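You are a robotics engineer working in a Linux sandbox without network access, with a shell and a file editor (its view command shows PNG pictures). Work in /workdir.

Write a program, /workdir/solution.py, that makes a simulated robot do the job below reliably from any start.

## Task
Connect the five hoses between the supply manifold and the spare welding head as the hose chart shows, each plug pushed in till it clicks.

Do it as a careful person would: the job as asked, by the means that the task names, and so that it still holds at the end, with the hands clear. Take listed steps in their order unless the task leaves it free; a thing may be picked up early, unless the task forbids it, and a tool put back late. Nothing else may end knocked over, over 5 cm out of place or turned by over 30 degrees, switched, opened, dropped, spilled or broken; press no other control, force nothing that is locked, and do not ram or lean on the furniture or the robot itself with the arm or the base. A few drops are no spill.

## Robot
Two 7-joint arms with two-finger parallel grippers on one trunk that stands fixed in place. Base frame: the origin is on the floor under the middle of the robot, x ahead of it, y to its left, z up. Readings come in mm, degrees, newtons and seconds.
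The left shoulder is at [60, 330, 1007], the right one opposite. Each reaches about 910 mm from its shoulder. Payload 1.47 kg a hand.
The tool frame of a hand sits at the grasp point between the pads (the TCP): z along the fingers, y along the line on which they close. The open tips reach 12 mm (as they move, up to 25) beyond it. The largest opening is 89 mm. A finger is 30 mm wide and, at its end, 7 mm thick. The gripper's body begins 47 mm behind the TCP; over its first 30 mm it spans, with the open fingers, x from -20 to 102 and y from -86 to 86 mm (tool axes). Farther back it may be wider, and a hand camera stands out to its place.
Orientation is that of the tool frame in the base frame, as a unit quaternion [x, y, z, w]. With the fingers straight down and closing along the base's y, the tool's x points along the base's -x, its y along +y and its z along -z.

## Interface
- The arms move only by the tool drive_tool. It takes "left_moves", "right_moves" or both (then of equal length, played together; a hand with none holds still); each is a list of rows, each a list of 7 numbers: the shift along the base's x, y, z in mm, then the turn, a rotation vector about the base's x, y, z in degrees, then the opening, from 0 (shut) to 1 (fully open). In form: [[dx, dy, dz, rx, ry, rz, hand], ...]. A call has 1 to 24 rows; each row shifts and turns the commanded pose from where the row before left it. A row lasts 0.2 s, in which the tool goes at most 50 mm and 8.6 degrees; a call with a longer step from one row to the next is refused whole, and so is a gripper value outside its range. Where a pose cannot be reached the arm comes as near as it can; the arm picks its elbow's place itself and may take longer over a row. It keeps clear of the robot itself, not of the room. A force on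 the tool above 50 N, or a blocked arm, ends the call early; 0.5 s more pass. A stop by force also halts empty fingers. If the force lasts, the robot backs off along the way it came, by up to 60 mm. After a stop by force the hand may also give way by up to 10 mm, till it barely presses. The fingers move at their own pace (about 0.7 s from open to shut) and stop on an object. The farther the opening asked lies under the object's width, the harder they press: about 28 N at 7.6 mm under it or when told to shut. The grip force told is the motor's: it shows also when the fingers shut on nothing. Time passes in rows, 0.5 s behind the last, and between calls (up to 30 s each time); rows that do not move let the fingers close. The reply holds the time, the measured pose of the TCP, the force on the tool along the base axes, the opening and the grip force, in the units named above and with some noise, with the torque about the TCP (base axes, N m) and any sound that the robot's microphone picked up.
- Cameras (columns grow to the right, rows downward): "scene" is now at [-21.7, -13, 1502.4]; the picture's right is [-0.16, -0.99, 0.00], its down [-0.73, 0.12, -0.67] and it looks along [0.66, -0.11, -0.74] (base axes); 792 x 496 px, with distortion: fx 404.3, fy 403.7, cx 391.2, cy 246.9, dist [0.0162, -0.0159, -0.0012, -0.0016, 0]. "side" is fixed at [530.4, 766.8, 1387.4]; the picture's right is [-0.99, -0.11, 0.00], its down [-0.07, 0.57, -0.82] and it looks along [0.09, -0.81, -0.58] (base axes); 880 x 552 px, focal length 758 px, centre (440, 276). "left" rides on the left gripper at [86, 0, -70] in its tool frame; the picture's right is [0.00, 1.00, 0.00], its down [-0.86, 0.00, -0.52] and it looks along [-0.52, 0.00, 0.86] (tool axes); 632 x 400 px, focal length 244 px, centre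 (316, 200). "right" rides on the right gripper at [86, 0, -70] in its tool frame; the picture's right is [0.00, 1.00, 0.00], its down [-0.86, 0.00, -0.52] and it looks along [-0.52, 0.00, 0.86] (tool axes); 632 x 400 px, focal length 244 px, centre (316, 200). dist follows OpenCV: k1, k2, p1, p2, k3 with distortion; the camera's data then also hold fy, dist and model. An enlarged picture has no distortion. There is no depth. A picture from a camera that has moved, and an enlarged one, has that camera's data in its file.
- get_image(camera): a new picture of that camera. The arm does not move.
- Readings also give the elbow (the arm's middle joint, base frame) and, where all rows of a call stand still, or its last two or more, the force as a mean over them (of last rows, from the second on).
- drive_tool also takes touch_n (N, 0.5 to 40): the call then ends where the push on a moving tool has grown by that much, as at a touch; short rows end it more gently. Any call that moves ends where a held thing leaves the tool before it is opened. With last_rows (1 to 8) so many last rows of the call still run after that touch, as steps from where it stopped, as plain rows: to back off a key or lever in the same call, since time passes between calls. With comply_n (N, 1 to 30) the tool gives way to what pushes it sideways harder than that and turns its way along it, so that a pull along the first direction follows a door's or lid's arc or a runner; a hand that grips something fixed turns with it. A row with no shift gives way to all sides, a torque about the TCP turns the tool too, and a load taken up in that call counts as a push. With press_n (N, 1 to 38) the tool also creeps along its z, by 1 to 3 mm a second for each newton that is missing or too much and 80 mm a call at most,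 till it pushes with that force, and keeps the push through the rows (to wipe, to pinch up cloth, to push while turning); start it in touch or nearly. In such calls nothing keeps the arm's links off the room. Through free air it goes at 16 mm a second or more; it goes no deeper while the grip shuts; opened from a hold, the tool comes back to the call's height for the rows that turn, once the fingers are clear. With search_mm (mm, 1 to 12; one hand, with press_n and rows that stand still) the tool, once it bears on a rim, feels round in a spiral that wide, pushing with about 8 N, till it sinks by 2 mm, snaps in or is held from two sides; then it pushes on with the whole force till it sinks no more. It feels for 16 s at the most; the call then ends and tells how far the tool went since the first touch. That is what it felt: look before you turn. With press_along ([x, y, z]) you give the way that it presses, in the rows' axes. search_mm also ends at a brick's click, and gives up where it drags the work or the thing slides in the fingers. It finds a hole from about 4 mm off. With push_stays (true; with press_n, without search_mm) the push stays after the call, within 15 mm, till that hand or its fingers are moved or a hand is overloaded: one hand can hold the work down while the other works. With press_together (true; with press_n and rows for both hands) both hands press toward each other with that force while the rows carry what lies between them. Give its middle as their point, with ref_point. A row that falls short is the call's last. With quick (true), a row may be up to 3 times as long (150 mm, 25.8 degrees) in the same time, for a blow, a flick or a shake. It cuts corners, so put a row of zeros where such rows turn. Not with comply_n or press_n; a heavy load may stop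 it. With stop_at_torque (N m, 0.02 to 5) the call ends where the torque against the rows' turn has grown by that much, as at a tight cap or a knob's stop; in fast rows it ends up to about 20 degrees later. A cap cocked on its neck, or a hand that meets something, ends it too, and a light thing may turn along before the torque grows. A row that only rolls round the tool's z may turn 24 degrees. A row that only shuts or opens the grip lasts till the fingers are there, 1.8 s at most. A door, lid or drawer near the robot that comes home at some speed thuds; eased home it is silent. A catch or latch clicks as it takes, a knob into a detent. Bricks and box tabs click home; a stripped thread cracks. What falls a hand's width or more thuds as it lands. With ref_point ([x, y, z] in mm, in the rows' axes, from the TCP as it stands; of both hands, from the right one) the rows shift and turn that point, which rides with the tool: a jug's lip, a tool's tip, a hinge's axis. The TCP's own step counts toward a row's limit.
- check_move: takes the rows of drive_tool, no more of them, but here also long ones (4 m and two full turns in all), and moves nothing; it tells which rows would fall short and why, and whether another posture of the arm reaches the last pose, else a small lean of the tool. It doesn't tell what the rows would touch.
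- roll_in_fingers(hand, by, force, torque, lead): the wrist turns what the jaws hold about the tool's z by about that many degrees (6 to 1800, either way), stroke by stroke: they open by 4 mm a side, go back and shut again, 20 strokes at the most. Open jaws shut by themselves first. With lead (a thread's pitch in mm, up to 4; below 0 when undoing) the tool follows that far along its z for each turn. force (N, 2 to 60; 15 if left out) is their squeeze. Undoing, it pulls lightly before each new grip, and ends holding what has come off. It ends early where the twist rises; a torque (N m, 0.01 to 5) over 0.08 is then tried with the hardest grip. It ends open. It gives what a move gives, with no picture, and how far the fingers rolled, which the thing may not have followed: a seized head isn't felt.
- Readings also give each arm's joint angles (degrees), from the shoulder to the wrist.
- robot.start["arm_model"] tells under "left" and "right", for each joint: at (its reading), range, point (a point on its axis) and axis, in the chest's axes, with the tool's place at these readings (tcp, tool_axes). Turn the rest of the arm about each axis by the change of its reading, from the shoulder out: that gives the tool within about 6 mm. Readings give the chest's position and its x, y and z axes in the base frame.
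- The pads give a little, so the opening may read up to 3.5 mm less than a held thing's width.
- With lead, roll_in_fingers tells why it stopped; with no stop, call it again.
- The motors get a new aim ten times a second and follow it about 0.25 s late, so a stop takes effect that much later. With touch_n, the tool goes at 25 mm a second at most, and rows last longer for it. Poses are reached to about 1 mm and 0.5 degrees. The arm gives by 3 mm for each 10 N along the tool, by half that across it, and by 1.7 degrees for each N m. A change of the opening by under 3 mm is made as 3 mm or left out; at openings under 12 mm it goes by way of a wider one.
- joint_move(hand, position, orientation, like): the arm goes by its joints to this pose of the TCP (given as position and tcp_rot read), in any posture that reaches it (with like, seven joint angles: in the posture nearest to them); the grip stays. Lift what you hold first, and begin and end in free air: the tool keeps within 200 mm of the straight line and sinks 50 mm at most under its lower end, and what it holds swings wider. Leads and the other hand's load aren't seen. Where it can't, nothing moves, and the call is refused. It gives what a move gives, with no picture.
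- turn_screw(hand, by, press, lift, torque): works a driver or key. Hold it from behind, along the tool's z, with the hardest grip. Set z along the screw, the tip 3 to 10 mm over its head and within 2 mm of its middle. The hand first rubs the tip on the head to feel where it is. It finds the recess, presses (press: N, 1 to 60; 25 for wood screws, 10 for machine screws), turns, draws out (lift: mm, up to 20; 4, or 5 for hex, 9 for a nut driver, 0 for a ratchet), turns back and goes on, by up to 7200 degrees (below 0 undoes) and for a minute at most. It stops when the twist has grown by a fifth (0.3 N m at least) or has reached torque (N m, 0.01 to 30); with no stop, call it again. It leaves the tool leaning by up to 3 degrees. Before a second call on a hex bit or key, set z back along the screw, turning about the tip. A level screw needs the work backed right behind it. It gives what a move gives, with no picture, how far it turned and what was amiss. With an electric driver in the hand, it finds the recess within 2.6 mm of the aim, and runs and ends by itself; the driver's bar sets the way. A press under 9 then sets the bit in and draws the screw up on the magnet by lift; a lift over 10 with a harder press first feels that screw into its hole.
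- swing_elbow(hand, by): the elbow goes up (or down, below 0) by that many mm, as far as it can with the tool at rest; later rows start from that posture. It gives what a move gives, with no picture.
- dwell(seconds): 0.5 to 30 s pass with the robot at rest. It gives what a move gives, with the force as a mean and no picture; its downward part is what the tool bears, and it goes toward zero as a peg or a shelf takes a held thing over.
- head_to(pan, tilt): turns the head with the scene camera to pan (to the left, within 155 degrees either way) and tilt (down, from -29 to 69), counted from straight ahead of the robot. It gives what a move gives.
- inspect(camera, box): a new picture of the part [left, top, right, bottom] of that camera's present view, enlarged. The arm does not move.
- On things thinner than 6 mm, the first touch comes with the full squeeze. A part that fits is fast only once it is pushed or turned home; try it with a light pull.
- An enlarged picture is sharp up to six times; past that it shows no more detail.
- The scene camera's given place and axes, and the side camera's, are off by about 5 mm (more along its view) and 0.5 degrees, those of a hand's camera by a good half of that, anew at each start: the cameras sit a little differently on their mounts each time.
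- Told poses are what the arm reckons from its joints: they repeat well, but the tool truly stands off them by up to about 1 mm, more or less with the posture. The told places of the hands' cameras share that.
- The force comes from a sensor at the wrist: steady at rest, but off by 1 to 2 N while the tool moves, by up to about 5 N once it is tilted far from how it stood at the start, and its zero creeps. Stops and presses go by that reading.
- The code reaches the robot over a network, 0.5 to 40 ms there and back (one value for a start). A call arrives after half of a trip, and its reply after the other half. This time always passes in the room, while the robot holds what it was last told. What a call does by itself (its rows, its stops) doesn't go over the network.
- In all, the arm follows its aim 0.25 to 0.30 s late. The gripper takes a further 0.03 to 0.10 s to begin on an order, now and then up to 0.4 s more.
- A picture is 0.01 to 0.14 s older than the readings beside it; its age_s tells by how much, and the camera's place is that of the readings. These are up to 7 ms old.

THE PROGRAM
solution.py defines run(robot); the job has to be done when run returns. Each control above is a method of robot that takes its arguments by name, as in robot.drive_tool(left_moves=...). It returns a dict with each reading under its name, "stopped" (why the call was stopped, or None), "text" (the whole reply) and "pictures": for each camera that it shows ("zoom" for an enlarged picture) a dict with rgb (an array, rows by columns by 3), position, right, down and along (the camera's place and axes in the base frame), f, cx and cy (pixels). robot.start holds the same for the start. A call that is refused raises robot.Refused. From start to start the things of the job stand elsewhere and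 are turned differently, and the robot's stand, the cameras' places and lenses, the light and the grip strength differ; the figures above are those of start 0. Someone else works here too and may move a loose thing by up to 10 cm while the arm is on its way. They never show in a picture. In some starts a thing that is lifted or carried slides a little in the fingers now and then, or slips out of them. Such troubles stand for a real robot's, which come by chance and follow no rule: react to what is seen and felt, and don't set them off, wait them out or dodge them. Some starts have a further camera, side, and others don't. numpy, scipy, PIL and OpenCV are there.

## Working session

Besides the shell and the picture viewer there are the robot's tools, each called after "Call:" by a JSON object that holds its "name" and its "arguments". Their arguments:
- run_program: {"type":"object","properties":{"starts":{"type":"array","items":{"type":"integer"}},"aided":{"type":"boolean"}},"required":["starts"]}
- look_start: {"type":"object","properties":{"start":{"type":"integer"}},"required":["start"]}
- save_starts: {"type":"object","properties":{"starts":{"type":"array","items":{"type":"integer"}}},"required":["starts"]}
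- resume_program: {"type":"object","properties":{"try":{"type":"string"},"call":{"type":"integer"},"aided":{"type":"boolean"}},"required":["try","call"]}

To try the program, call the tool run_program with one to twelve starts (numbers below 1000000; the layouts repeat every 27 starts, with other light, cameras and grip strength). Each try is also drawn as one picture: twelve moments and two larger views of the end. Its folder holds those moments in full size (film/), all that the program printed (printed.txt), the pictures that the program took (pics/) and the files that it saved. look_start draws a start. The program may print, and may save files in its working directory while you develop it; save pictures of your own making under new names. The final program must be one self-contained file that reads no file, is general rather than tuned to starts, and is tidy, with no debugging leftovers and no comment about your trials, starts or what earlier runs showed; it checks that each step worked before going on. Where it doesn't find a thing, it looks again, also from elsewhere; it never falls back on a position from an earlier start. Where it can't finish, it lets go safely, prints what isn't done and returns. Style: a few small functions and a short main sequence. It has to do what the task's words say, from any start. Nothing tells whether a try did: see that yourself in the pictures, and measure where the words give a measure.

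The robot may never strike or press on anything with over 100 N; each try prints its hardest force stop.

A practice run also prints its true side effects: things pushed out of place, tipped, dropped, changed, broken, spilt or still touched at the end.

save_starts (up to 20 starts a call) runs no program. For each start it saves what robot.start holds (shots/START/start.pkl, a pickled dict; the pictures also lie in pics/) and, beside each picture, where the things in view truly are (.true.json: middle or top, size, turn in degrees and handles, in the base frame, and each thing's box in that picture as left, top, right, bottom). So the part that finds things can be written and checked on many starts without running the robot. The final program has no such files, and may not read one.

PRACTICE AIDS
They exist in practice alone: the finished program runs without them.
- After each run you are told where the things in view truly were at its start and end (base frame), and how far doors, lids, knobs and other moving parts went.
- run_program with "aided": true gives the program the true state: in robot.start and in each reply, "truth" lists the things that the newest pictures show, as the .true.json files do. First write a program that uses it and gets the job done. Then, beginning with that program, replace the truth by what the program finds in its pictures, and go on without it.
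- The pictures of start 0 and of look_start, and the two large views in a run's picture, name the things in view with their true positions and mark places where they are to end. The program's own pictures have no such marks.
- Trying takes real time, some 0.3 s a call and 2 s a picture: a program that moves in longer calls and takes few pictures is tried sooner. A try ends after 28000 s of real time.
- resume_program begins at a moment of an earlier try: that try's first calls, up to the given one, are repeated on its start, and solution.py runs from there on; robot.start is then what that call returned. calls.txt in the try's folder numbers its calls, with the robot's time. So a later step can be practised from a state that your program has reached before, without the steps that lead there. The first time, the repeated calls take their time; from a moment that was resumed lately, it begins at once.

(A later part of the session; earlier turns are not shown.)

```bash
cd /workdir && cat parts/10_base.py parts/40_arm.py parts/50_cell.py parts/90_dev.py build.sh
```

```text
"""Connect the five hoses between the welding head and the supply manifold.

One hand takes a hose off the table and hoists it, the other takes the plug that hangs at its far end. Each hand then
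feels its plug into the port on its own side and pushes till it clicks. Last, all ports are checked from above.
Lengths are in mm and angles in degrees, in the base frame unless said otherwise.
"""
from collections import namedtuple
from contextlib import suppress
from itertools import permutations, product

import cv2
import numpy as np
from scipy import ndimage
from scipy.optimize import least_squares
from scipy.spatial.transform import Rotation

# The left hand serves the welding head, the right hand the manifold. Ports are listed from left to right.
PORT_LABELS = {"left": ["NOZZLE", "COOL IN", "COOL OUT", "PURGE", "CROSS JET"],
               "right": ["WATER OUT", "WATER BACK", "ARGON", "JET AIR", "DRY AIR"]}
CHART = {"blue": {"left": "COOL IN", "right": "WATER OUT"},
         "red": {"left": "COOL OUT", "right": "WATER BACK"},
         "green": {"left": "NOZZLE", "right": "ARGON"},
         "yellow": {"left": "CROSS JET", "right": "JET AIR"},
         "white": {"left": "PURGE", "right": "DRY AIR"}}
SIDE = {"left": 1, "right": -1}
SHOULDER = {"left": np.array([60, 330, 1007]), "right": np.array([60, -330, 1007])}

TABLE_Z = 740
TABLE_BROWN = np.array([95.0, 68.0, 54.0])
PORT_Z = TABLE_Z + 58
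PORT_STEPS = 48 * np.arange(2, -3, -1)
HOSE_WIDTH, SLEEVE_WIDTH, SLEEVE_LENGTH, TIP_LENGTH = 6, 14, 28, 14
X, Y, Z = np.eye(3)

# Boxes round the solid parts of each block, from the mouth of its middle port: (inward, left, up).
SOLIDS = {"left": [((8, -131, -40), (82, 131, 42)), ((10, 131, -38), (80, 220, 38)), ((22, -186, -26), (68, -131, 24))],
          "right": [((8, -135, -40), (100, 135, 42))]}

# Grids of points on the fingers, the knuckles and the camera of a hand, from its fingertips, in the tool's axes.
HAND_OUTLINE = [([-16, 0, 16], range(-45, 46, 15), [-50]), ([-25, 0, 34], range(-63, 64, 21), [-65, -90]),
                ([55, 80, 108], [-20, 20], [-80])]

FULL_OPEN, GRIP_OPEN = 89, 25
FINGER_WIDTH, FINGER_REACH = 30, 25  # the latter of the nearly shut fingertips beyond the TCP
WRIST_BEHIND, WRIST_ASIDE, ARM_LENGTH = 247, 76, 635  # the wrist from the TCP, and at most from the shoulder
CAMERA_MOUNT = np.array([86.0, 0.0, -70.0])
REST_POSTURE = [-20, -32, -6, 140, -3, 71, -25]
TILTS = (12, 0, 25)  # of the fingers on a level plug: the first is the best, the last reaches farthest

HOIST_X, HANGING_Z = 610, 950  # about where the far plug of a hoisted hose is to hang
FULL_HANG, HALF_HOSE = 520, 260  # of that plug below a hand that holds the other plug; from a plug to the hose's bend
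SEATED_GAP, LOOSE_GAP = 1, 4  # seen between sleeve and port: under the first a plug is home, over the second it is not

HOSE_GRIP_COST, COVERED_COST, REDO_COST, SWAP_COST = 6, 10, 12, 1
RANK = {"blue": 0, "red": 0, "yellow": 0, "green": 1, "white": 2}  # long spans stand in the air, so they go on last
MAX_TRIES = 24

Block = namedtuple("Block", "mouths axis")  # of the five ports, and the way into them
Plug = namedtuple("Plug", "centre axis score")  # middle of the sleeve, direction of the tip
Spot = namedtuple("Spot", "cost colour hand tips rotation plug hang", defaults=[None, FULL_HANG])  # no plug: on the hose


class Setback(Exception):
    """A step did not work; the hands let go and the job goes on from a new look."""


# ---------------------------------------------------------------- geometry

def unit(v):
    return v / np.linalg.norm(v, axis=-1, keepdims=True)


def dot(a, b):
    return (a * b).sum(-1, keepdims=True)


def turn(axis, degrees):
    return Rotation.from_rotvec(axis * degrees, degrees=True)


def heading(degrees):
    a = np.radians(degrees)
    return np.stack([np.cos(a), np.sin(a), 0 * a], -1)


def bearing(v):
    return np.degrees(np.arctan2(v[..., 1], v[..., 0]))


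def directions(angles):
    """Unit vectors for pairs of dip and bearing."""
    return Rotation.from_euler("yz", angles.reshape(-1, 2), degrees=True).apply(X)


def nearest_turn(degrees, to):
    return degrees + 360 * round((to - degrees) / 360)


def grid(*ranges):
    return np.stack(np.meshgrid(*ranges, indexing="ij"), -1).astype(float)


def level_patch(centre, half_x, half_y, step=2):
    return centre + grid(np.arange(-half_x, half_x + 1, step), np.arange(-half_y, half_y + 1, step), [0])[:, :, 0]


def around(centre, axis, offsets, normal=Z):
    """Points at (along, across) offsets from each centre, in the plane of its axis square to the normal."""
    across = unit(np.cross(normal, axis))
    offsets = np.reshape(offsets, (-1, 2))
    return centre[..., None, :] + axis[..., None, :] * offsets[:, :1] + across[..., None, :] * offsets[:, 1:]


def tool(azimuth=0, tilt=0, roll=0):
    """Fingers down with the hand camera towards the azimuth; tilt swings the fingertips that way too."""
    return turn(Z, azimuth) * turn(X, roll) * turn(Y, -tilt) * turn(X, 180)


def azimuth_of(rotation):
    return bearing(rotation.apply(Y)) + 90


def sleeve_grip(plug, tilt):
    """Place of the fingertips and turn of the tool on a lying plug; the front of the sleeve stays free."""
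    azimuth, half = bearing(plug.axis), FINGER_WIDTH / 2 * heading(tilt)
    return plug.centre + (10 - half[0]) * heading(azimuth) + (half[1] - SLEEVE_WIDTH / 2) * Z, tool(azimuth, tilt)


def hanging_grip(plug, way):
    """The same on a hanging plug, with the fingers coming along a level way and not from below."""
    frame = Rotation.align_vectors([plug.axis, way], [X, -Z], weights=[np.inf, 1])[0]
    rotation = frame * tool(0, np.clip(np.degrees(np.arcsin(plug.axis @ way)), TILTS[0], 40))
    return plug.centre + frame.apply([8.5, 0, -3]) - FINGER_WIDTH / 2 * rotation.apply(X), rotation


def tcp(tips, rotation):
    return tips - FINGER_REACH * rotation.apply(Z)


def reach_cost(hand, position, rotation):
    """Grows as the arm has to stretch for this pose of the TCP, without bound where it cannot."""
    fingers = rotation.apply(Z)
    wrist = position - WRIST_BEHIND * fingers - SHOULDER[hand]
    stretch = np.hypot(wrist @ fingers, np.linalg.norm(np.cross(wrist, fingers)) - WRIST_ASIDE)
    return max(0, 2 + (stretch - ARM_LENGTH) / 30) if stretch < ARM_LENGTH else np.inf


def wrist_azimuth(hand, position, rotation):
    """The azimuth of a pose as the wrist reaches it, and how far that is from the middle of the wrist's range."""
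    middle = bearing(position - SHOULDER[hand]) - 22 * SIDE[hand]
    azimuth = nearest_turn(azimuth_of(rotation), middle)
    return azimuth, abs(azimuth - middle)


def port_pose(mouth, axis, held):
    """The pose that puts the tip of a held plug at a port's mouth."""
    upright = tool(bearing(axis))
    rotation = Rotation.align_vectors([axis], [upright.apply(held.axis)])[0] * upright
    return mouth - (SLEEVE_LENGTH / 2 + TIP_LENGTH) * axis - rotation.apply(held.centre), rotation


def to_tool(plug, position, rotation):
    return plug._replace(centre=rotation.inv().apply(plug.centre - position), axis=rotation.inv().apply(plug.axis))


def to_base(plug, position, rotation):
    return plug._replace(centre=position + rotation.apply(plug.centre), axis=rotation.apply(plug.axis))


# ---------------------------------------------------------------- pictures

def ramp(value, low, high):
    return np.clip((value - low) / (high - low), 0, 1)


def colour_layers(raw, balance, spread):
    """How much each pixel looks like each hose, any hose, bare metal and the table.

    Colours fade where they are overexposed, so they spread by some pixels into glare.
    """
    rgb = raw * balance
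    r, g, b = np.moveaxis(rgb, -1, 0)
    low, high = rgb.min(-1), rgb.max(-1)
    grey = ramp(b / (r + 10), 0.64, 0.78) * ramp(low / (high + 10), 0.55, 0.7)
    layers = {"blue": ramp((b - np.maximum(r, g)) / (b + 25), 0.1, 0.28),
              "green": ramp((g - np.maximum(r, b)) / (g + 25), 0.0, 0.18),
              "red": ramp((r - g - 1.5 * abs(g - b)) / (r + 25), 0.15, 0.36),
              "yellow": ramp((g - b - 1.5 * abs(r - g)) / (r + 25), 0.06, 0.24)}
    pale_yellow = ramp(raw[..., :2].min(-1), 232, 246) * ramp(raw[..., 1] - raw[..., 2], 4, 14)
    layers["yellow"] = np.maximum(layers["yellow"], pale_yellow * ndimage.maximum_filter(layers["yellow"], spread))
    for colour, channel in (("yellow", 1), ("blue", 2)):
        layers[colour] = np.maximum(layers[colour], ramp(raw[..., channel], 235, 248) * ndimage.grey_closing(layers[colour], spread))
    layers["white"] = grey * ramp(low, 65, 100) * (1 - layers["yellow"])
    hose = np.maximum.reduce(list(layers.values()))
    return {**layers, "hose": hose, "metal": grey * ramp(low, 35, 60),
            "table": ramp((r - b) / (r + 25), 0.12, 0.22) * (1 - hose)}


class Picture:
    """A picture whose layers are read at points in space."""

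    def __init__(self, data, shift=0):
        self.origin = np.array(data["position"]) + shift
        self.axes = np.array([data["right"], data["down"], data["along"]])
        self.f, self.middle = data["f"], np.array([data["cx"], data["cy"]]) - 0.5
        rgb = cv2.GaussianBlur(np.asarray(data["rgb"], np.float32), (0, 0), 0.7)
        self.layers = dict(zip("rgb", np.moveaxis(rgb, -1, 0)))
        table = grid(np.arange(480, 760, 5), np.arange(-520, 520, 5), [TABLE_Z])
        seen = np.stack([self.read(channel, table) for channel in "rgb"], -1).reshape(-1, 3)
        brown = seen[(seen[:, 0] > 1.25 * seen[:, 2] + 8) & (seen[:, 1] < 1.8 * seen[:, 2])]
        balance = TABLE_BROWN / np.median(brown, 0) if len(brown) > 20 else 1
        self.layers.update(colour_layers(rgb, np.float32(balance), int(12 * self.f / (self.origin[2] - TABLE_Z))))

    def pixel(self, points):
        local = (points - self.origin) @ self.axes.T
        return self.middle + self.f * local[..., :2] / np.maximum(local[..., 2:], 1e-3)

    def box(self, points):
        """The part of the picture that holds these points."""
        pixels = np.clip(self.pixel(points).reshape(-1, 2), 0, self.layers["r"].shape[::-1])
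        return [int(value) for value in (*pixels.min(0), *pixels.max(0))]

    def read(self, layer, points):
        columns, rows = np.moveaxis(self.pixel(points), -1, 0)
        return ndimage.map_coordinates(self.layers[layer], [rows, columns], order=1)


# ---------------------------------------------------------------- the arms

def drive(rows, **options):
    """Play rows of shifts and turns for one arm or both; returns the last reply, which tells of any stop."""
    robot, count = next((arm.robot, len(own)) for arm, own in rows.items())
    for first in range(0, count, 24):
        reply = robot.drive_tool(**{arm.name + "_moves": [[*row, arm.opening / FULL_OPEN] for row in own[first:first + 24].tolist()]
                                    for arm, own in rows.items()}, **options)
        for arm in rows:
            arm.note(reply)
        if reply["stopped"]:
            break
    return reply


def move(poses, step=40, slack=6, **options):
    """Take one arm or both straight to their poses; a stop or a miss is a setback."""
    rows = {arm: arm.route(*pose, 20) for arm, pose in poses.items()}
    shift, swing = np.max([np.linalg.norm(own.reshape(-1, 2, 3), axis=2).max(0) for own in rows.values()], 0)
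    count = int(20 * max(shift / step, swing / min(7, step / 2))) + 1
    reply = drive({arm: arm.route(*pose, count) for arm, pose in poses.items()}, **options)
    for arm, (position, _) in poses.items():
        if reply["stopped"] or np.linalg.norm(position - arm.position) > slack:
            raise Setback(f"the {arm.name} hand did not arrive ({reply['stopped'] or 'out of reach'})")


def carry(poses, slack=np.inf):
    """Move with a hose or a plug in the fingers, stopping where it catches."""
    move(poses, step=10, slack=slack, touch_n=7)
    for arm in poses:
        if arm.gap < 3:
            raise Setback(f"the hose slipped from the {arm.name} hand")


class Arm:
    """Moves, grip and camera of one hand. Its azimuth counts on through whole turns of the wrist."""

    def __init__(self, robot, name):
        self.robot, self.name, self.side = robot, name, SIDE[name]
        self.opening, self.camera_error = FULL_OPEN, np.zeros(3)
        self.plug = None  # the plug in the fingers, in the tool's axes
        self.azimuth = self.side * robot.start[name + "_joint angles"][6]
        self.note(robot.start)
        self.first_view = Picture(robot.start["pictures"][name]), self.position, self.rotation

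    def note(self, reply):
        self.position = np.array(reply[self.name + "_position"])
        self.rotation = Rotation.from_quat(reply[self.name + "_tcp_rot"])
        self.gap = reply[self.name + "_finger_gap"]
        self.joints = np.array(reply[self.name + "_joint angles"])
        self.azimuth = nearest_turn(azimuth_of(self.rotation), self.azimuth)

    def route(self, position, rotation, count):
        """So many rows that lead straight to a pose, the wrist turning the way that its range allows."""
        rotation = self.rotation if rotation is None else rotation
        azimuth = nearest_turn(azimuth_of(rotation), self.azimuth)
        if abs(azimuth - self.azimuth) > 50:
            azimuth = wrist_azimuth(self.name, position, rotation)[0]
        lean = turn(Z, -self.azimuth) * self.rotation
        swing = (turn(Z, -azimuth) * rotation * lean.inv()).as_rotvec(degrees=True)
        parts = np.linspace(0, 1, count + 1)[:, None]
        poses = turn(Z, self.azimuth + parts * (azimuth - self.azimuth)) * turn(swing, parts) * lean
        return np.c_[np.tile((position - self.position) / count, (count, 1)), (poses[1:] * poses[:-1].inv()).as_rotvec(degrees=True)]

    def shift(self, shifts, **options):
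        return drive({self: np.c_[shifts, np.zeros_like(shifts)]}, **options)

    def move(self, position, rotation=None, **options):
        move({self: (position, rotation)}, **options)

    def carry(self, position, rotation=None):
        carry({self: (position, rotation)})

    def grip(self, opening):
        self.opening, self.plug = opening, None
        self.shift(np.zeros((1, 3)))

    def hold(self, plug, colour):
        """Shut the fingers on the sleeve of a plug."""
        self.grip(0)
        if not 13.2 < self.gap < 15.5:
            raise Setback(f"the fingers closed to {self.gap} mm instead of on the {colour} plug")
        held = to_tool(plug, self.position, self.rotation)
        self.plug = Plug(held.centre * [1, 0, 1], unit(held.axis * [1, 0, 1]), held.score)

    def withdraw(self):
        """Open a little and back out along the fingers; if a hose catches on a knuckle, step aside from it."""
        self.grip(max(GRIP_OPEN, self.opening))
        goal = self.position - 90 * self.rotation.apply(Z)
        for aside in (0, 40, -40):
            with suppress(Setback):
                self.move(goal + aside * self.rotation.apply(Y), step=10, slack=np.inf, touch_n=7)
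                return
            with suppress(Setback):
                self.move(self.position + 10 * self.rotation.apply(Z), step=5, touch_n=7)

    def park(self):
        """Rise clear of the work and go where the head camera sees the whole table."""
        if self.position[2] < 890:
            self.move(np.r_[self.position[:2], 900], step=25, slack=np.inf)
        self.opening = FULL_OPEN
        self.move(np.array([340, 480 * self.side, 1000]), tool(), slack=np.inf)
        if abs(self.joints - REST_POSTURE).max() > 45:
            with suppress(self.robot.Refused):
                self.note(self.robot.joint_move(hand=self.name, position=self.position.tolist(),
                                                orientation=tool().as_quat().tolist(), like=REST_POSTURE))
                self.azimuth = 0

    def retire(self):
        if self.opening < FULL_OPEN:
            self.withdraw()
        with suppress(Setback):
            self.park()

    def look(self, points=None):
        """A picture from the hand camera, enlarged round the points if there are any."""
        if points is None:
            data = self.robot.get_image(camera=self.name)["pictures"][self.name]
        else:
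            picture, position, rotation = self.first_view
            box = picture.box(position + (rotation * self.rotation.inv()).apply(points.reshape(-1, 3) - self.position))
            data = self.robot.inspect(camera=self.name, box=box)["pictures"]["zoom"]
        return Picture(data, self.rotation.apply(self.camera_error))


# ---------------------------------------------------------------- the table and where to grip

class Bench:
    """The two blocks, which ports are filled, and the search for places to grip."""

    def __init__(self, blocks):
        self.blocks = blocks
        self.outline = np.concatenate([grid(*part).reshape(-1, 3) for part in HAND_OUTLINE])
        self.plugged = {}  # by (colour, side) for the plugs in their ports: whether they are home
        self.tried = []  # spots that have not led to a connection
        self.ends, self.covered = {}, set()  # as last seen: the loose plugs by colour, and the hoses under others

    def port(self, colour, side):
        block = self.blocks[side]
        return block.mouths[PORT_LABELS[side].index(CHART[colour][side])], block.axis

    def open_sides(self, colour):
        return [side for side in SIDE if (colour, side) not in self.plugged]

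    def solid(self, points, margin):
        """Whether any of the points lies in a block or in a connected plug."""
        boxes = [(block.mouths[2], block.axis, box) for side, block in self.blocks.items() for box in SOLIDS[side]]
        boxes += [(*self.port(*end), ((-40, -7, -7), (8, 7, 7))) for end in self.plugged]
        for origin, axis, (low, high) in boxes:
            local = (points - origin) @ np.array([axis, [-axis[1], axis[0], 0], Z]).T
            if ((local > np.subtract(low, margin)) & (local < np.add(high, margin))).all(-1).any():
                return True
        return False

    def hidden(self, picture, point):
        return self.solid(point + np.arange(0, 200, 3)[:, None] * unit(picture.origin - point), 2)

    def pose_cost(self, hand, tips, rotation):
        """What it costs the arm and the wrist to put the fingertips there; infinite if the hand has no room."""
        position = tcp(tips, rotation)
        if self.solid(tips + rotation.apply(self.outline), 5):
            return np.inf
        return reach_cost(hand, position, rotation) + max(0, wrist_azimuth(hand, position, rotation)[1] - 140) / 20

    def rate(self, picture, colour, hand, tips, rotation, width):
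        """The spot for a grip on something that wide: dearer if the fingers meet anything or catch another hose."""
        place, way = np.r_[tips[:2], TABLE_Z + 3], unit(rotation.apply(X) * [1, 1, 0])
        across = np.outer([1, -1], np.linspace(width / 2 + 6, GRIP_OPEN / 2 + 9, 4)).ravel()
        pads = around(place, way, grid(np.arange(-18, 19, 3), across))
        clutter = np.maximum(picture.read("hose", pads), picture.read("metal", pads)).mean()
        reach = around(place + (width / 2 - 3) * Z, way, grid(np.arange(-27, 1.5 * width + 19, 2), [-16, -12, 12, 16]))
        others = min(0.08, (picture.read("hose", reach) - picture.read(colour, reach) > 0.7).mean())
        repeats = sum(3 if np.linalg.norm(spot.tips - tips) < 30 else 0.7 for spot in self.tried if spot.colour == colour)
        cost = 30 * clutter + 100 * others + 8 * (1 - picture.read("table", pads).mean()) + repeats
        return Spot(cost + self.pose_cost(hand, tips, rotation), colour, hand, tips, rotation)

    def loose_plugs(self, picture, colour, area):
        plugs = find_plugs([picture], colour, area + 7 * Z, heading(np.arange(0, 360, 7.5)))
        return [plug for plug in plugs if not self.hidden(picture, plug.centre)]

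    def sleeve_spots(self, picture, colour, area):
        """Grips on loose plugs. A hose keeps its bend, so it lies best if the plugs do not swap sides."""
        for plug, hand, tilt in product(self.loose_plugs(picture, colour, area), self.open_sides(colour), TILTS):
            spot = self.rate(picture, colour, hand, *sleeve_grip(plug, tilt), SLEEVE_WIDTH)
            swapped = any(SIDE[hand] * np.cross(plug.axis, end - plug.centre)[2] > 15 for end in self.ends[colour])
            extra = SWAP_COST * swapped + COVERED_COST * (colour in self.covered) + 25 * max(0, 1 - plug.score)
            yield spot._replace(cost=spot.cost + extra + abs(tilt - TILTS[0]) / 10, plug=plug)

    def hose_spots(self, picture, colour, area):
        """Grips on the hose, with the camera towards its nearer end. Held by its bend, it cannot hook on others."""
        for (point, way), hand, sign in product(find_hose(picture, colour, area + 3 * Z), SIDE, (1, -1)):
            to_end = min((end - point for end in self.ends[colour]), key=np.linalg.norm, default=200 * sign * way)
            if sign * way @ to_end < 0 or self.hidden(picture, point):
                continue
            for lean in (0, 8, 15):
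                rotation = turn(Y, -lean) * tool(bearing(sign * way))
                tips = np.r_[point[:2], TABLE_Z + abs(rotation.as_matrix()[2, :2]) @ [FINGER_WIDTH / 2, GRIP_OPEN / 2 + 7]]
                if self.pose_cost(hand, tips, rotation) < np.inf:
                    spot = self.rate(picture, colour, hand, tips, rotation, HOSE_WIDTH)
                    to_bend = abs(HALF_HOSE - np.linalg.norm(to_end))
                    extra = HOSE_GRIP_COST + to_bend / 30 + (lean / 10) ** 2
                    yield spot._replace(cost=spot.cost + extra, hang=min(HALF_HOSE + 60 + to_bend, FULL_HANG))
                    break

    def seated_spot(self, colour, side):
        """The grip on a connected plug, to begin its hose anew."""
        mouth, axis = self.port(colour, side)
        plug = Plug(mouth - SLEEVE_LENGTH / 2 * axis, axis, 1)
        return Spot(REDO_COST, colour, side, *sleeve_grip(plug, TILTS[0]), plug)

    def spots(self, pictures, colour, area):
        found = [spot for picture in pictures for spot in self.sleeve_spots(picture, colour, area)]
        if len(self.open_sides(colour)) == 2 and all(spot.cost > HOSE_GRIP_COST for spot in found):
            found += [spot for picture in pictures for spot in self.hose_spots(picture, colour, area)]
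        return [spot for spot in found if spot.cost < np.inf]

    def best_spot(self, pictures):
        """Where to grip next: first a hose that is half done, then one on top, one over the edge, one far back."""
        area, loose = level_patch(np.array([660, 0, TABLE_Z]), 220, 560), list(filter(self.open_sides, CHART))
        before_blocks = area[area[:, 0, 0] < 724] + 5 * Z
        pieces = {colour: hose_pieces(pictures, colour, before_blocks) for colour in CHART}
        self.covered = {lower for upper, lower in permutations(CHART, 2) if cuts(pieces[upper], pieces[lower])}

        def urgency(spot):
            failures, own = sum(earlier.colour == spot.colour for earlier in self.tried), pieces[spot.colour]
            buried = any(cuts(pieces[other], own) > cuts(own, pieces[other]) for other in loose)
            return failures // 4, len(self.open_sides(spot.colour)), buried, RANK[spot.colour], not own[:8].any(), -spot.tips[0]

        choices = []
        for colour in loose:
            self.ends[colour] = [plug.centre for picture in pictures for plug in self.loose_plugs(picture, colour, area)[:2]]
            spots = self.spots(pictures, colour, area) + [self.seated_spot(*end) for end in self.plugged if end[0] == colour]
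            choices += sorted(spots, key=lambda spot: spot.cost)[:1]
        return min(choices, default=None, key=urgency)


# ======== dev logging ========
import time as _time, builtins as _b
np.set_printoptions(precision=2, suppress=True, linewidth=200)
_LIMIT = 1600
_T0 = _time.time(); _N = [0]; _CLK = [0]; _P = [0]; _F = open('log.txt', 'w'); _TR = [[]]
def print(*a):
    _b.print(*a, file=_F, flush=True)
    if str(a[0]).startswith(('END', 'all five')): _b.print(*a)
def _fmt(v):
    if isinstance(v, Plug): return 'Plug(%s yaw%.1f pitch%.1f %.2f)' % (v.centre.round(1), bearing(v.axis), np.degrees(np.arcsin(v.axis[2])), v.score)
    if isinstance(v, Spot): return 'Spot(%.1f %s %s->%s %s az%.0f tilt%.0f %s) hang%.0f' % (v.cost, v.colour, v.hand, 'plug' if v.plug else 'HOSE', v.tips[:2].round(), bearing(v.rotation.apply(X)), np.degrees(np.arccos(min(1, -v.rotation.apply(Z)[2]))), _fmt(v.plug), v.hang)
    if isinstance(v, Block): return 'Block(%s yaw %.2f)' % (v.mouths[2], bearing(v.axis))
    if isinstance(v, Rotation): return 'az%.0f' % bearing(v.apply(X))
    if isinstance(v, (list, tuple)): return '[' + ', '.join(map(_fmt, v)) + ']'
    return str(v)
def _log(*a): print('  #%d t%.0f' % (_N[0], _CLK[0]), *a)
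def _wrap(owner, name):
    f = getattr(owner, name) if owner else globals()[name]
    def g(*a, **k):
        r = f(*a, **k); extra = ''
        if name == 'fit_sleeve' and _TR[0]:
            t = min(_TR[0], key=lambda t: np.linalg.norm(np.array(t['centre']) - r.centre))
            extra = 'ERR %s tilt %s' % ((r.centre + 6 * r.axis - t['centre']).round(1), t.get('tilt'))
        if name == 'best_spot': extra = 'covered %s' % a[0].covered
        _log(name, '->', _fmt(r), extra); return r
    setattr(owner, name, g) if owner else globals().__setitem__(name, g)
for _n in 'camera_error fit_ports confirm_spot fit_sleeve recheck_plug push_home seat_gap'.split(): _wrap(None, _n)
_wrap(Bench, 'best_spot')
_init = Setback.__init__
Setback.__init__ = lambda s, m: (_log('RAISE', m[:70]), _init(s, m))[1]
class _Robot:
    def __init__(s, r): s.r = r; s.start = r.start
    def __getattr__(s, n):
        if n == 'Refused': return s.r.Refused
        def f(**k):
            try: r = getattr(s.r, n)(**k)
            except s.r.Refused as e:
                _log('REFUSED', n, e); raise
            if _CLK[0] > _LIMIT: raise TimeoutError
            _N[0] += 1; _CLK[0] = r.get('clock', _CLK[0])
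            extra = [l[:110].replace('the force on the tool changed by as much as was asked','TOUCH') for l in r['text'].split('\n') if l and not l.startswith(('left_', 'right_', 'chest', 'head pan', 'clock', 'left joints', 'right joints'))]
            if any('heard' in e and 'snap' not in e for e in extra): _log('SOUND', extra)
            if n == 'drive_tool':
              for h in [h for h in SIDE if h + '_moves' in k]:
                rows = np.array(k[h + '_moves'])
                print('      .%d t%.0f %s n%d d%s %s-> %s F%s gap%.1f q%s %s' % (_N[0], _CLK[0], h[0], len(rows), rows[:, :3].sum(0).round(1), 'T%s ' % k['touch_n'] if 'touch_n' in k else 'P%s ' % k['press_n'] if 'press_n' in k else '',
                      r[h + '_position'], r[h + '_contact_force'], r[h + '_finger_gap'], np.round(r[h + '_joint angles']).astype(int).tolist(), extra or ''))
            elif n == 'joint_move':
                print('      .%d t%.0f joint_move %s q%s %s' % (_N[0], _CLK[0], k['hand'], np.round(r[k['hand'] + '_joint angles']).astype(int).tolist(), extra or ''))
            else:
                _TR[0] = [t for t in r.get('truth', []) if t['name'].endswith('plug')]
                T = [(t['name'][0], t['centre'], t.get('tilt')) for t in _TR[0] if abs(t['centre'][2] - 747) > 3 and not (t['centre'][0] == 718 and t['centre'][2] == 798)]
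                print('      .%d %s %s' % (_N[0], n, k.get('camera')), 'p%d' % _P[0] if n in ('inspect', 'get_image') else '', T or '')
                _P[0] += n in ('inspect', 'get_image')
            return r
        return f
_run = run
def run(robot):
    with suppress(TimeoutError): _run(_Robot(robot))
    print('END calls', _N[0], 'clock', _CLK[0], 'real', round(_time.time() - _T0))
#!/bin/bash
cd /workdir
if [ "$1" = final ]; then cat parts/[0-8]*.py > solution.py; else cat parts/[0-9]*.py > solution.py; fi
python3 -m py_compile solution.py && wc -l solution.py
```

Call:
{"name": "run_program", "arguments": {"starts": [0,1,2,4,5,8,13,17,19,21,22,16], "aided": true}}

```text
start 0: the program ran to its end; ended at 1073 s after 400 calls; force stops 0; side effects: none; picture: runs/031_start0/film.png
truly, at the start (base frame, mm): blue hose middle [695.0, 156.0, 746.0]; blue hose plug middle [771.0, 22.0, 747.0], turned -30.0 degrees; blue hose plug middle [731.0, 43.0, 747.0], turned 149.0 degrees; red hose middle [672.0, -244.0, 744.0]; red hose plug middle [634.0, -102.0, 747.0], turned -150.0 degrees; red hose plug middle [673.0, -79.0, 747.0], turned 37.0 degrees; green hose middle [630.0, 154.0, 744.0]; green hose plug middle [686.0, -1.0, 747.0], turned -36.0 degrees; green hose plug middle [641.0, -11.0, 747.0], turned -126.0 degrees; yellow hose middle [570.0, -135.0, 744.0]; yellow hose plug middle [525.0, 23.0, 747.0], turned 48.0 degrees; yellow hose plug middle [570.0, 29.0, 747.0], turned 151.0 degrees; white hose middle [781.0, -374.0, 744.0]; white hose plug middle [625.0, -425.0, 747.0], turned -92.0 degrees; white hose plug middle [617.0, -380.0, 747.0], turned 100.0 degrees
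truly, at the end (base frame, mm): blue hose middle [600.0, 131.0, 768.0]; blue hose plug middle [717.0, -64.0, 798.0], turned -99.0 degrees; blue hose plug middle [718.0, 268.0, 798.0], turned 91.0 degrees; red hose middle [597.0, 59.0, 773.0]; red hose plug middle [718.0, -112.0, 798.0], turned -53.0 degrees; red hose plug middle [718.0, 220.0, 798.0], turned -90.0 degrees; green hose middle [623.0, 77.0, 789.0]; green hose plug middle [718.0, 315.0, 798.0], turned -88.0 degrees; green hose plug middle [718.0, -160.0, 798.0], turned 89.0 degrees; yellow hose middle [587.0, -50.0, 773.0]; yellow hose plug middle [718.0, 124.0, 798.0], turned -88.0 degrees; yellow hose plug middle [718.0, -208.0, 798.0], turned 90.0 degrees; white hose middle [615.0, -44.0, 802.0]; white hose plug middle [718.0, -256.0, 798.0], turned -95.0 degrees; white hose plug middle [716.0, 172.0, 798.0], turned -89.0 degrees
all five hoses are connected
END calls 400 clock 1072.6 real 2214

start 1: the program ran to its end; ended at 822 s after 316 calls; force stops 0; side effects: none; picture: runs/031_start1/film.png
truly, at the start (base frame, mm): blue hose middle [622.0, 285.0, 744.0]; blue hose plug middle [690.0, 135.0, 747.0], turned -123.0 degrees; blue hose plug middle [646.0, 122.0, 747.0], turned -21.0 degrees; red hose middle [655.0, -107.0, 744.0]; red hose plug middle [576.0, 41.0, 747.0], turned -175.0 degrees; red hose plug middle [622.0, 46.0, 747.0], turned 7.0 degrees; green hose middle [528.0, 337.0, 744.0]; green hose plug middle [575.0, 179.0, 747.0], turned -131.0 degrees; green hose plug middle [529.0, 172.0, 747.0], turned -29.0 degrees; yellow hose middle [642.0, -200.0, 744.0]; yellow hose plug middle [556.0, -67.0, 747.0], turned -147.0 degrees; yellow hose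 plug middle [594.0, -40.0, 747.0], turned 37.0 degrees; white hose middle [762.0, -518.0, 744.0]; white hose plug middle [604.0, -469.0, 747.0], turned 66.0 degrees; white hose plug middle [624.0, -428.0, 747.0], turned 67.0 degrees
truly, at the end (base frame, mm): blue hose middle [585.0, 99.0, 768.0]; blue hose plug middle [718.0, -64.0, 798.0], turned 90.0 degrees; blue hose plug middle [718.0, 268.0, 798.0], turned -79.0 degrees; red hose middle [586.0, 43.0, 780.0]; red hose plug middle [718.0, 220.0, 798.0], turned -90.0 degrees; red hose plug middle [718.0, -112.0, 798.0], turned -86.0 degrees; green hose middle [630.0, 79.0, 799.0]; green hose plug middle [718.0, -160.0, 798.0], turned 88.0 degrees; green hose plug middle [718.0, 316.0, 798.0], turned -85.0 degrees; yellow hose middle [589.0, -38.0, 785.0]; yellow hose plug middle [718.0, -208.0, 798.0], turned -81.0 degrees; yellow hose plug middle [718.0, 124.0, 798.0], turned -90.0 degrees; white hose middle [620.0, -39.0, 808.0]; white hose plug middle [718.0, -256.0, 798.0], turned -85.0 degrees; white hose plug middle [718.0, 172.0, 798.0], turned -90.0 degrees
all five hoses are connected
END calls 316 clock 822.1 real 1703

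start 2: the program ran to its end; ended at 1602 s after 722 calls; force stops 0; side effects: white hose a on the floor; white hose b on the floor; picture: runs/031_start2/film.png
truly, at the start (base frame, mm): blue hose middle [700.0, 157.0, 744.0]; blue hose plug middle [788.0, 16.0, 747.0], turned 5.0 degrees; blue hose plug middle [742.0, 11.0, 747.0], turned -173.0 degrees; red hose middle [594.0, -140.0, 744.0]; red hose plug middle [595.0, 25.0, 747.0], turned 117.0 degrees; red hose plug middle [641.0, 18.0, 747.0], turned 60.0 degrees; green hose middle [698.0, 242.0, 746.0]; green hose plug middle [688.0, 74.0, 747.0], turned -3.0 degrees; green hose plug middle [649.0, 100.0, 747.0], turned 125.0 degrees; yellow hose middle [675.0, -256.0, 745.0]; yellow hose plug middle [655.0, -93.0, 747.0], turned -1.0 degrees; yellow hose plug middle [692.0, -93.0, 747.0], turned 0.0 degrees; white hose middle [739.0, -340.0, 744.0]; white hose plug middle [608.0, -442.0, 747.0], turned 124.0 degrees; white hose plug middle [585.0, -395.0, 747.0], turned 26.0 degrees
truly, at the end (base frame, mm): blue hose middle [594.0, 111.0, 779.0]; blue hose plug middle [718.0, -64.0, 798.0], turned -91.0 degrees; blue hose plug middle [718.0, 268.0, 798.0], turned 91.0 degrees; red hose middle [617.0, 64.0, 788.0]; red hose plug middle [718.0, -112.0, 798.0], turned 89.0 degrees; red hose plug middle [718.0, 220.0, 798.0], turned -88.0 degrees; green hose middle [627.0, 77.0, 791.0]; green hose plug middle [718.0, -160.0, 798.0], turned 88.0 degrees; green hose plug middle [718.0, 315.0, 798.0], turned -87.0 degrees; yellow hose middle [583.0, -39.0, 779.0]; yellow hose plug middle [718.0, -208.0, 798.0], turned -91.0 degrees; yellow hose plug middle [718.0, 124.0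, 798.0], turned 92.0 degrees; white hose middle [465.0, -387.0, 4.0]; white hose plug middle [330.0, -253.0, 7.0], turned -149.0 degrees; white hose plug middle [537.0, -216.0, 7.0], turned 172.0 degrees
END calls 721 clock 1600.2 real 2751

start 4: the program ran to its end; ended at 1479 s after 595 calls; force stops 0; side effects: none; picture: runs/031_start4/film.png
truly, at the start (base frame, mm): blue hose middle [659.0, 76.0, 763.0]; blue hose plug middle [735.0, 35.0, 747.0], turned -27.0 degrees; blue hose plug middle [693.0, 58.0, 750.0], turned -38.0 degrees; red hose middle [695.0, -221.0, 744.0]; red hose plug middle [629.0, -72.0, 747.0], turned -172.0 degrees; red hose plug middle [672.0, -55.0, 747.0], turned 175.0 degrees; green hose middle [665.0, 181.0, 744.0]; green hose plug middle [609.0, 26.0, 747.0], turned 154.0 degrees; green hose plug middle [568.0, 48.0, 747.0], turned -28.0 degrees; yellow hose middle [494.0, -171.0, 739.0]; yellow hose plug middle [539.0, -13.0, 747.0], turned -27.0 degrees; yellow hose plug middle [581.0, -32.0, 747.0], turned -25.0 degrees; white hose middle [739.0, -390.0, 744.0]; white hose plug middle [585.0, -448.0, 747.0], turned 136.0 degrees; white hose plug middle [575.0, -404.0, 747.0], turned -109.0 degrees
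truly, at the end (base frame, mm): blue hose middle [660.0, 119.0, 781.0]; blue hose plug middle [718.0, 268.0, 798.0], turned -92.0 degrees; blue hose plug middle [718.0, -64.0, 798.0], turned -90.0 degrees; red hose middle [592.0, 50.0, 770.0]; red hose plug middle [718.0, -112.0, 798.0], turned -91.0 degrees; red hose plug middle [717.0, 220.0, 798.0], turned -42.0 degrees; green hose middle [638.0, 78.0, 807.0]; green hose plug middle [718.0, 316.0, 798.0], turned 91.0 degrees; green hose plug middle [718.0, -160.0, 798.0], turned 88.0 degrees; yellow hose middle [593.0, -43.0, 763.0]; yellow hose plug middle [718.0, -208.0, 798.0], turned 92.0 degrees; yellow hose plug middle [717.0, 124.0, 797.0], turned -88.0 degrees; white hose middle [621.0, -45.0, 788.0]; white hose plug middle [718.0, -256.0, 798.0], turned 12.0 degrees; white hose plug middle [718.0, 172.0, 798.0], turned -89.0 degrees
all five hoses are connected
END calls 595 clock 1479.3 real 2911

start 5: the program ran to its end; ended at 974 s after 347 calls; force stops 0; side effects: none; picture: runs/031_start5/film.png
truly, at the start (base frame, mm): blue hose middle [701.0, 283.0, 744.0]; blue hose plug middle [688.0, 116.0, 747.0], turned -135.0 degrees; blue hose plug middle [645.0, 132.0, 747.0], turned 166.0 degrees; red hose middle [696.0, -224.0, 744.0]; red hose plug middle [647.0, -81.0, 747.0], turned -155.0 degrees; red hose plug middle [687.0, -58.0, 747.0], turned -179.0 degrees; green hose middle [512.0, 243.0, 743.0]; green hose plug middle [568.0, 88.0, 747.0], turned 12.0 degrees; green hose plug middle [523.0, 78.0, 747.0], turned 12.0 degrees; yellow hose middle [584.0, -223.0, 744.0]; yellow hose plug middle [543.0, -64.0, 747.0], turned 46.0 degrees; yellow hose plug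 middle [589.0, -59.0, 747.0], turned 149.0 degrees; white hose middle [722.0, -491.0, 744.0]; white hose plug middle [573.0, -421.0, 747.0], turned 84.0 degrees; white hose plug middle [598.0, -382.0, 747.0], turned -160.0 degrees
truly, at the end (base frame, mm): blue hose middle [583.0, 102.0, 775.0]; blue hose plug middle [718.0, -64.0, 798.0], turned -93.0 degrees; blue hose plug middle [718.0, 268.0, 798.0], turned 90.0 degrees; red hose middle [586.0, 59.0, 773.0]; red hose plug middle [718.0, -112.0, 798.0], turned 69.0 degrees; red hose plug middle [718.0, 220.0, 798.0], turned -90.0 degrees; green hose middle [623.0, 78.0, 794.0]; green hose plug middle [718.0, 315.0, 798.0], turned -87.0 degrees; green hose plug middle [718.0, -159.0, 798.0], turned 89.0 degrees; yellow hose middle [589.0, -37.0, 793.0]; yellow hose plug middle [718.0, -208.0, 798.0], turned -79.0 degrees; yellow hose plug middle [718.0, 124.0, 798.0], turned -90.0 degrees; white hose middle [617.0, -43.0, 798.0]; white hose plug middle [718.0, -256.0, 797.0], turned -62.0 degrees; white hose plug middle [718.0, 172.0, 798.0], turned -90.0 degrees
all five hoses are connected
END calls 347 clock 974.0 real 2092

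start 8: the program ran to its end; ended at 888 s after 325 calls; force stops 0; side effects: none; picture: runs/031_start8/film.png
truly, at the start (base frame, mm): blue hose middle [691.0, 295.0, 769.0]; blue hose plug middle [685.0, 135.0, 747.0], turned -16.0 degrees; blue hose plug middle [640.0, 147.0, 747.0], turned -16.0 degrees; red hose middle [526.0, -129.0, 744.0]; red hose plug middle [545.0, 35.0, 747.0], turned -12.0 degrees; red hose plug middle [589.0, 23.0, 747.0], turned -2.0 degrees; green hose middle [624.0, 332.0, 744.0]; green hose plug middle [583.0, 172.0, 747.0], turned 170.0 degrees; green hose plug middle [540.0, 190.0, 747.0], turned -117.0 degrees; yellow hose middle [681.0, -100.0, 744.0]; yellow hose plug middle [651.0, 62.0, 747.0], turned 42.0 degrees; yellow hose plug middle [697.0, 63.0, 747.0], turned 145.0 degrees; white hose middle [771.0, -376.0, 744.0]; white hose plug middle [630.0, -460.0, 747.0], turned 153.0 degrees; white hose plug middle [612.0, -418.0, 747.0], turned -104.0 degrees
truly, at the end (base frame, mm): blue hose middle [598.0, 81.0, 797.0]; blue hose plug middle [718.0, -64.0, 798.0], turned 89.0 degrees; blue hose plug middle [718.0, 268.0, 798.0], turned -39.0 degrees; red hose middle [580.0, 54.0, 776.0]; red hose plug middle [718.0, 220.0, 798.0], turned -89.0 degrees; red hose plug middle [718.0, -112.0, 798.0], turned 90.0 degrees; green hose middle [636.0, 79.0, 800.0]; green hose plug middle [718.0, -160.0, 798.0], turned 89.0 degrees; green hose plug middle [718.0, 315.0, 798.0], turned -76.0 degrees; yellow hose middle [584.0, -37.0, 774.0]; yellow hose plug middle [718.0, 124.0, 798.0], turned -69.0 degrees; yellow hose plug middle [718.0, -208.0, 798.0], turned 89.0 degrees; white hose middle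 [616.0, -42.0, 807.0]; white hose plug middle [718.0, -256.0, 798.0], turned -79.0 degrees; white hose plug middle [718.0, 172.0, 798.0], turned -90.0 degrees
all five hoses are connected
END calls 325 clock 887.6 real 1864

start 13: the program ran to its end; ended at 996 s after 359 calls; force stops 0; side effects: none; picture: runs/031_start13/film.png
truly, at the start (base frame, mm): blue hose middle [684.0, 296.0, 744.0]; blue hose plug middle [695.0, 131.0, 747.0], turned -144.0 degrees; blue hose plug middle [649.0, 135.0, 747.0], turned -41.0 degrees; red hose middle [662.0, -139.0, 744.0]; red hose plug middle [671.0, 25.0, 747.0], turned 29.0 degrees; red hose plug middle [716.0, 16.0, 747.0], turned 131.0 degrees; green hose middle [585.0, 203.0, 744.0]; green hose plug middle [586.0, 38.0, 747.0], turned -148.0 degrees; green hose plug middle [540.0, 44.0, 747.0], turned -45.0 degrees; yellow hose middle [570.0, -196.0, 744.0]; yellow hose plug middle [582.0, -32.0, 747.0], turned 28.0 degrees; yellow hose plug middle [627.0, -42.0, 747.0], turned 131.0 degrees; white hose middle [724.0, -396.0, 744.0]; white hose plug middle [564.0, -434.0, 747.0], turned 136.0 degrees; white hose plug middle [560.0, -389.0, 747.0], turned -122.0 degrees
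truly, at the end (base frame, mm): blue hose middle [582.0, 99.0, 772.0]; blue hose plug middle [718.0, -64.0, 798.0], turned -91.0 degrees; blue hose plug middle [718.0, 268.0, 798.0], turned 91.0 degrees; red hose middle [590.0, 61.0, 768.0]; red hose plug middle [718.0, -112.0, 798.0], turned -75.0 degrees; red hose plug middle [718.0, 220.0, 798.0], turned -90.0 degrees; green hose middle [624.0, 78.0, 793.0]; green hose plug middle [718.0, 316.0, 798.0], turned -89.0 degrees; green hose plug middle [718.0, -159.0, 798.0], turned 87.0 degrees; yellow hose middle [584.0, -44.0, 774.0]; yellow hose plug middle [718.0, -208.0, 798.0], turned -91.0 degrees; yellow hose plug middle [718.0, 124.0, 798.0], turned 91.0 degrees; white hose middle [615.0, -44.0, 800.0]; white hose plug middle [718.0, -256.0, 798.0], turned -92.0 degrees; white hose plug middle [718.0, 172.0, 797.0], turned -90.0 degrees
all five hoses are connected
END calls 359 clock 996.1 real 2095

start 17: the program ran to its end; ended at 1004 s after 377 calls; force stops 0; side effects: none; picture: runs/031_start17/film.png
truly, at the start (base frame, mm): blue hose middle [708.0, 357.0, 745.0]; blue hose plug middle [694.0, 191.0, 747.0], turned 171.0 degrees; blue hose plug middle [680.0, 202.0, 747.0], turned 179.0 degrees; red hose middle [713.0, -209.0, 786.0]; red hose plug middle [653.0, -84.0, 747.0], turned 32.0 degrees; red hose plug middle [693.0, -60.0, 747.0], turned 31.0 degrees; green hose middle [653.0, 316.0, 746.0]; green hose plug middle [583.0, 173.0, 749.0], turned 123.0 degrees; green hose plug middle [556.0, 186.0, 747.0], turned 141.0 degrees; yellow hose middle [626.0, -225.0, 744.0]; yellow hose plug middle [538.0, -85.0, 747.0], turned 152.0 degrees; yellow hose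 plug middle [581.0, -66.0, 747.0], turned 89.0 degrees; white hose middle [700.0, -384.0, 744.0]; white hose plug middle [544.0, -436.0, 747.0], turned -132.0 degrees; white hose plug middle [535.0, -390.0, 747.0], turned 165.0 degrees
truly, at the end (base frame, mm): blue hose middle [584.0, 104.0, 777.0]; blue hose plug middle [718.0, -64.0, 798.0], turned -91.0 degrees; blue hose plug middle [718.0, 268.0, 798.0], turned 90.0 degrees; red hose middle [598.0, 49.0, 774.0]; red hose plug middle [718.0, -112.0, 798.0], turned -90.0 degrees; red hose plug middle [718.0, 220.0, 798.0], turned -84.0 degrees; green hose middle [625.0, 76.0, 786.0]; green hose plug middle [718.0, 315.0, 798.0], turned -88.0 degrees; green hose plug middle [718.0, -160.0, 798.0], turned 89.0 degrees; yellow hose middle [588.0, -38.0, 773.0]; yellow hose plug middle [718.0, -208.0, 798.0], turned -74.0 degrees; yellow hose plug middle [718.0, 124.0, 798.0], turned -90.0 degrees; white hose middle [617.0, -43.0, 797.0]; white hose plug middle [718.0, -256.0, 798.0], turned -48.0 degrees; white hose plug middle [718.0, 172.0, 798.0], turned -89.0 degrees
all five hoses are connected
END calls 377 clock 1003.7 real 2183

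start 19: the program ran to its end; ended at 1336 s after 472 calls; force stops 0; side effects: none; picture: runs/031_start19/film.png
truly, at the start (base frame, mm): blue hose middle [612.0, 336.0, 744.0]; blue hose plug middle [663.0, 179.0, 747.0], turned -130.0 degrees; blue hose plug middle [618.0, 171.0, 747.0], turned -27.0 degrees; red hose middle [686.0, -54.0, 745.0]; red hose plug middle [637.0, 54.0, 747.0], turned 5.0 degrees; red hose plug middle [683.0, 58.0, 747.0], turned -175.0 degrees; green hose middle [526.0, 213.0, 744.0]; green hose plug middle [572.0, 55.0, 747.0], turned -132.0 degrees; green hose plug middle [526.0, 48.0, 747.0], turned -29.0 degrees; yellow hose middle [701.0, -172.0, 750.0]; yellow hose plug middle [653.0, -32.0, 748.0], turned 24.0 degrees; yellow hose plug middle [691.0, -7.0, 747.0], turned 11.0 degrees; white hose middle [719.0, -346.0, 744.0]; white hose plug middle [575.0, -426.0, 747.0], turned -90.0 degrees; white hose plug middle [558.0, -383.0, 747.0], turned 136.0 degrees
truly, at the end (base frame, mm): blue hose middle [586.0, 106.0, 770.0]; blue hose plug middle [718.0, -64.0, 798.0], turned -92.0 degrees; blue hose plug middle [718.0, 268.0, 798.0], turned 91.0 degrees; red hose middle [630.0, 75.0, 795.0]; red hose plug middle [718.0, -112.0, 798.0], turned -78.0 degrees; red hose plug middle [718.0, 219.0, 798.0], turned -88.0 degrees; green hose middle [625.0, 78.0, 787.0]; green hose plug middle [718.0, 315.0, 798.0], turned -88.0 degrees; green hose plug middle [718.0, -160.0, 798.0], turned 88.0 degrees; yellow hose middle [591.0, -49.0, 769.0]; yellow hose plug middle [718.0, -208.0, 798.0], turned -91.0 degrees; yellow hose plug middle [718.0, 124.0, 798.0], turned 93.0 degrees; white hose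 middle [616.0, -42.0, 799.0]; white hose plug middle [718.0, -256.0, 798.0], turned -154.0 degrees; white hose plug middle [718.0, 172.0, 798.0], turned -90.0 degrees
all five hoses are connected
END calls 472 clock 1335.6 real 2708

start 21: the program ran to its end; ended at 1012 s after 358 calls; force stops 0; side effects: none; picture: runs/031_start21/film.png
truly, at the start (base frame, mm): blue hose middle [652.0, 204.0, 746.0]; blue hose plug middle [710.0, 49.0, 747.0], turned -167.0 degrees; blue hose plug middle [666.0, 40.0, 747.0], turned -168.0 degrees; red hose middle [668.0, -255.0, 744.0]; red hose plug middle [643.0, -92.0, 747.0], turned 41.0 degrees; red hose plug middle [689.0, -92.0, 747.0], turned 144.0 degrees; green hose middle [640.0, 276.0, 746.0]; green hose plug middle [547.0, 142.0, 747.0], turned 19.0 degrees; green hose plug middle [534.0, 152.0, 747.0], turned -34.0 degrees; yellow hose middle [498.0, -176.0, 741.0]; yellow hose plug middle [561.0, -24.0, 747.0], turned -31.0 degrees; yellow hose plug middle [600.0, -47.0, 747.0], turned -31.0 degrees; white hose middle [793.0, -340.0, 744.0]; white hose plug middle [672.0, -452.0, 747.0], turned 165.0 degrees; white hose plug middle [646.0, -415.0, 747.0], turned -92.0 degrees
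truly, at the end (base frame, mm): blue hose middle [582.0, 101.0, 775.0]; blue hose plug middle [718.0, -64.0, 798.0], turned -92.0 degrees; blue hose plug middle [718.0, 268.0, 798.0], turned 90.0 degrees; red hose middle [582.0, 65.0, 781.0]; red hose plug middle [718.0, -112.0, 798.0], turned -92.0 degrees; red hose plug middle [718.0, 220.0, 798.0], turned 91.0 degrees; green hose middle [627.0, 77.0, 794.0]; green hose plug middle [718.0, 315.0, 798.0], turned -88.0 degrees; green hose plug middle [718.0, -160.0, 798.0], turned 89.0 degrees; yellow hose middle [584.0, -38.0, 772.0]; yellow hose plug middle [718.0, 124.0, 798.0], turned -86.0 degrees; yellow hose plug middle [718.0, -208.0, 798.0], turned 89.0 degrees; white hose middle [604.0, -43.0, 789.0]; white hose plug middle [718.0, 172.0, 798.0], turned -89.0 degrees; white hose plug middle [718.0, -256.0, 798.0], turned -104.0 degrees
all five hoses are connected
END calls 358 clock 1012.0 real 2091

start 22: the program ran to its end; ended at 1276 s after 465 calls; force stops 0; side effects: none; picture: runs/031_start22/film.png
truly, at the start (base frame, mm): blue hose middle [709.0, 254.0, 744.0]; blue hose plug middle [709.0, 86.0, 747.0], turned -27.0 degrees; blue hose plug middle [667.0, 105.0, 747.0], turned 158.0 degrees; red hose middle [591.0, -116.0, 745.0]; red hose plug middle [646.0, 38.0, 747.0], turned 153.0 degrees; red hose plug middle [688.0, 18.0, 747.0], turned 152.0 degrees; green hose middle [581.0, 372.0, 744.0]; green hose plug middle [589.0, 207.0, 747.0], turned -145.0 degrees; green hose plug middle [543.0, 211.0, 747.0], turned -42.0 degrees; yellow hose middle [561.0, -196.0, 748.0]; yellow hose plug middle [498.0, -43.0, 747.0], turned -164.0 degrees; yellow hose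 plug middle [543.0, -33.0, 747.0], turned -141.0 degrees; white hose middle [750.0, -348.0, 744.0]; white hose plug middle [611.0, -436.0, 747.0], turned 154.0 degrees; white hose plug middle [592.0, -394.0, 747.0], turned -103.0 degrees
truly, at the end (base frame, mm): blue hose middle [588.0, 108.0, 770.0]; blue hose plug middle [718.0, -64.0, 798.0], turned -92.0 degrees; blue hose plug middle [718.0, 268.0, 798.0], turned 91.0 degrees; red hose middle [584.0, 52.0, 775.0]; red hose plug middle [718.0, -112.0, 798.0], turned -91.0 degrees; red hose plug middle [718.0, 220.0, 798.0], turned 92.0 degrees; green hose middle [636.0, 80.0, 799.0]; green hose plug middle [718.0, -160.0, 798.0], turned 88.0 degrees; green hose plug middle [718.0, 315.0, 798.0], turned -83.0 degrees; yellow hose middle [582.0, -41.0, 771.0]; yellow hose plug middle [718.0, 124.0, 798.0], turned 90.0 degrees; yellow hose plug middle [718.0, -207.0, 798.0], turned 88.0 degrees; white hose middle [619.0, -42.0, 794.0]; white hose plug middle [718.0, 172.0, 798.0], turned -88.0 degrees; white hose plug middle [718.0, -256.0, 798.0], turned -91.0 degrees
all five hoses are connected
END calls 465 clock 1275.7 real 2717

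start 16: the program ran to its end; ended at 1100 s after 387 calls; force stops 0; side effects: none; picture: runs/031_start16/film.png
truly, at the start (base frame, mm): blue hose middle [689.0, 164.0, 748.0]; blue hose plug middle [758.0, 13.0, 747.0], turned 9.0 degrees; blue hose plug middle [713.0, 5.0, 747.0], turned 126.0 degrees; red hose middle [558.0, -142.0, 746.0]; red hose plug middle [543.0, 21.0, 747.0], turned -8.0 degrees; red hose plug middle [589.0, 13.0, 747.0], turned 170.0 degrees; green hose middle [669.0, 269.0, 744.0]; green hose plug middle [686.0, 104.0, 747.0], turned -21.0 degrees; green hose plug middle [645.0, 124.0, 747.0], turned 155.0 degrees; yellow hose middle [600.0, -232.0, 744.0]; yellow hose plug middle [540.0, -78.0, 747.0], turned 159.0 degrees; yellow hose plug middle [585.0, -67.0, 747.0], turned 15.0 degrees; white hose middle [736.0, -346.0, 744.0]; white hose plug middle [616.0, -457.0, 747.0], turned -67.0 degrees; white hose plug middle [588.0, -421.0, 747.0], turned -77.0 degrees
truly, at the end (base frame, mm): blue hose middle [583.0, 96.0, 773.0]; blue hose plug middle [718.0, -64.0, 798.0], turned -91.0 degrees; blue hose plug middle [718.0, 268.0, 798.0], turned 91.0 degrees; red hose middle [583.0, 66.0, 769.0]; red hose plug middle [718.0, -112.0, 798.0], turned -89.0 degrees; red hose plug middle [718.0, 220.0, 798.0], turned 91.0 degrees; green hose middle [629.0, 80.0, 793.0]; green hose plug middle [718.0, -160.0, 798.0], turned -91.0 degrees; green hose plug middle [718.0, 315.0, 798.0], turned 92.0 degrees; yellow hose middle [586.0, -38.0, 787.0]; yellow hose plug middle [718.0, -208.0, 798.0], turned -71.0 degrees; yellow hose plug middle [718.0, 124.0, 798.0], turned -90.0 degrees; white hose middle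 [617.0, -41.0, 798.0]; white hose plug middle [718.0, -256.0, 798.0], turned -94.0 degrees; white hose plug middle [718.0, 172.0, 798.0], turned -89.0 degrees
all five hoses are connected
END calls 387 clock 1099.9 real 2435
```

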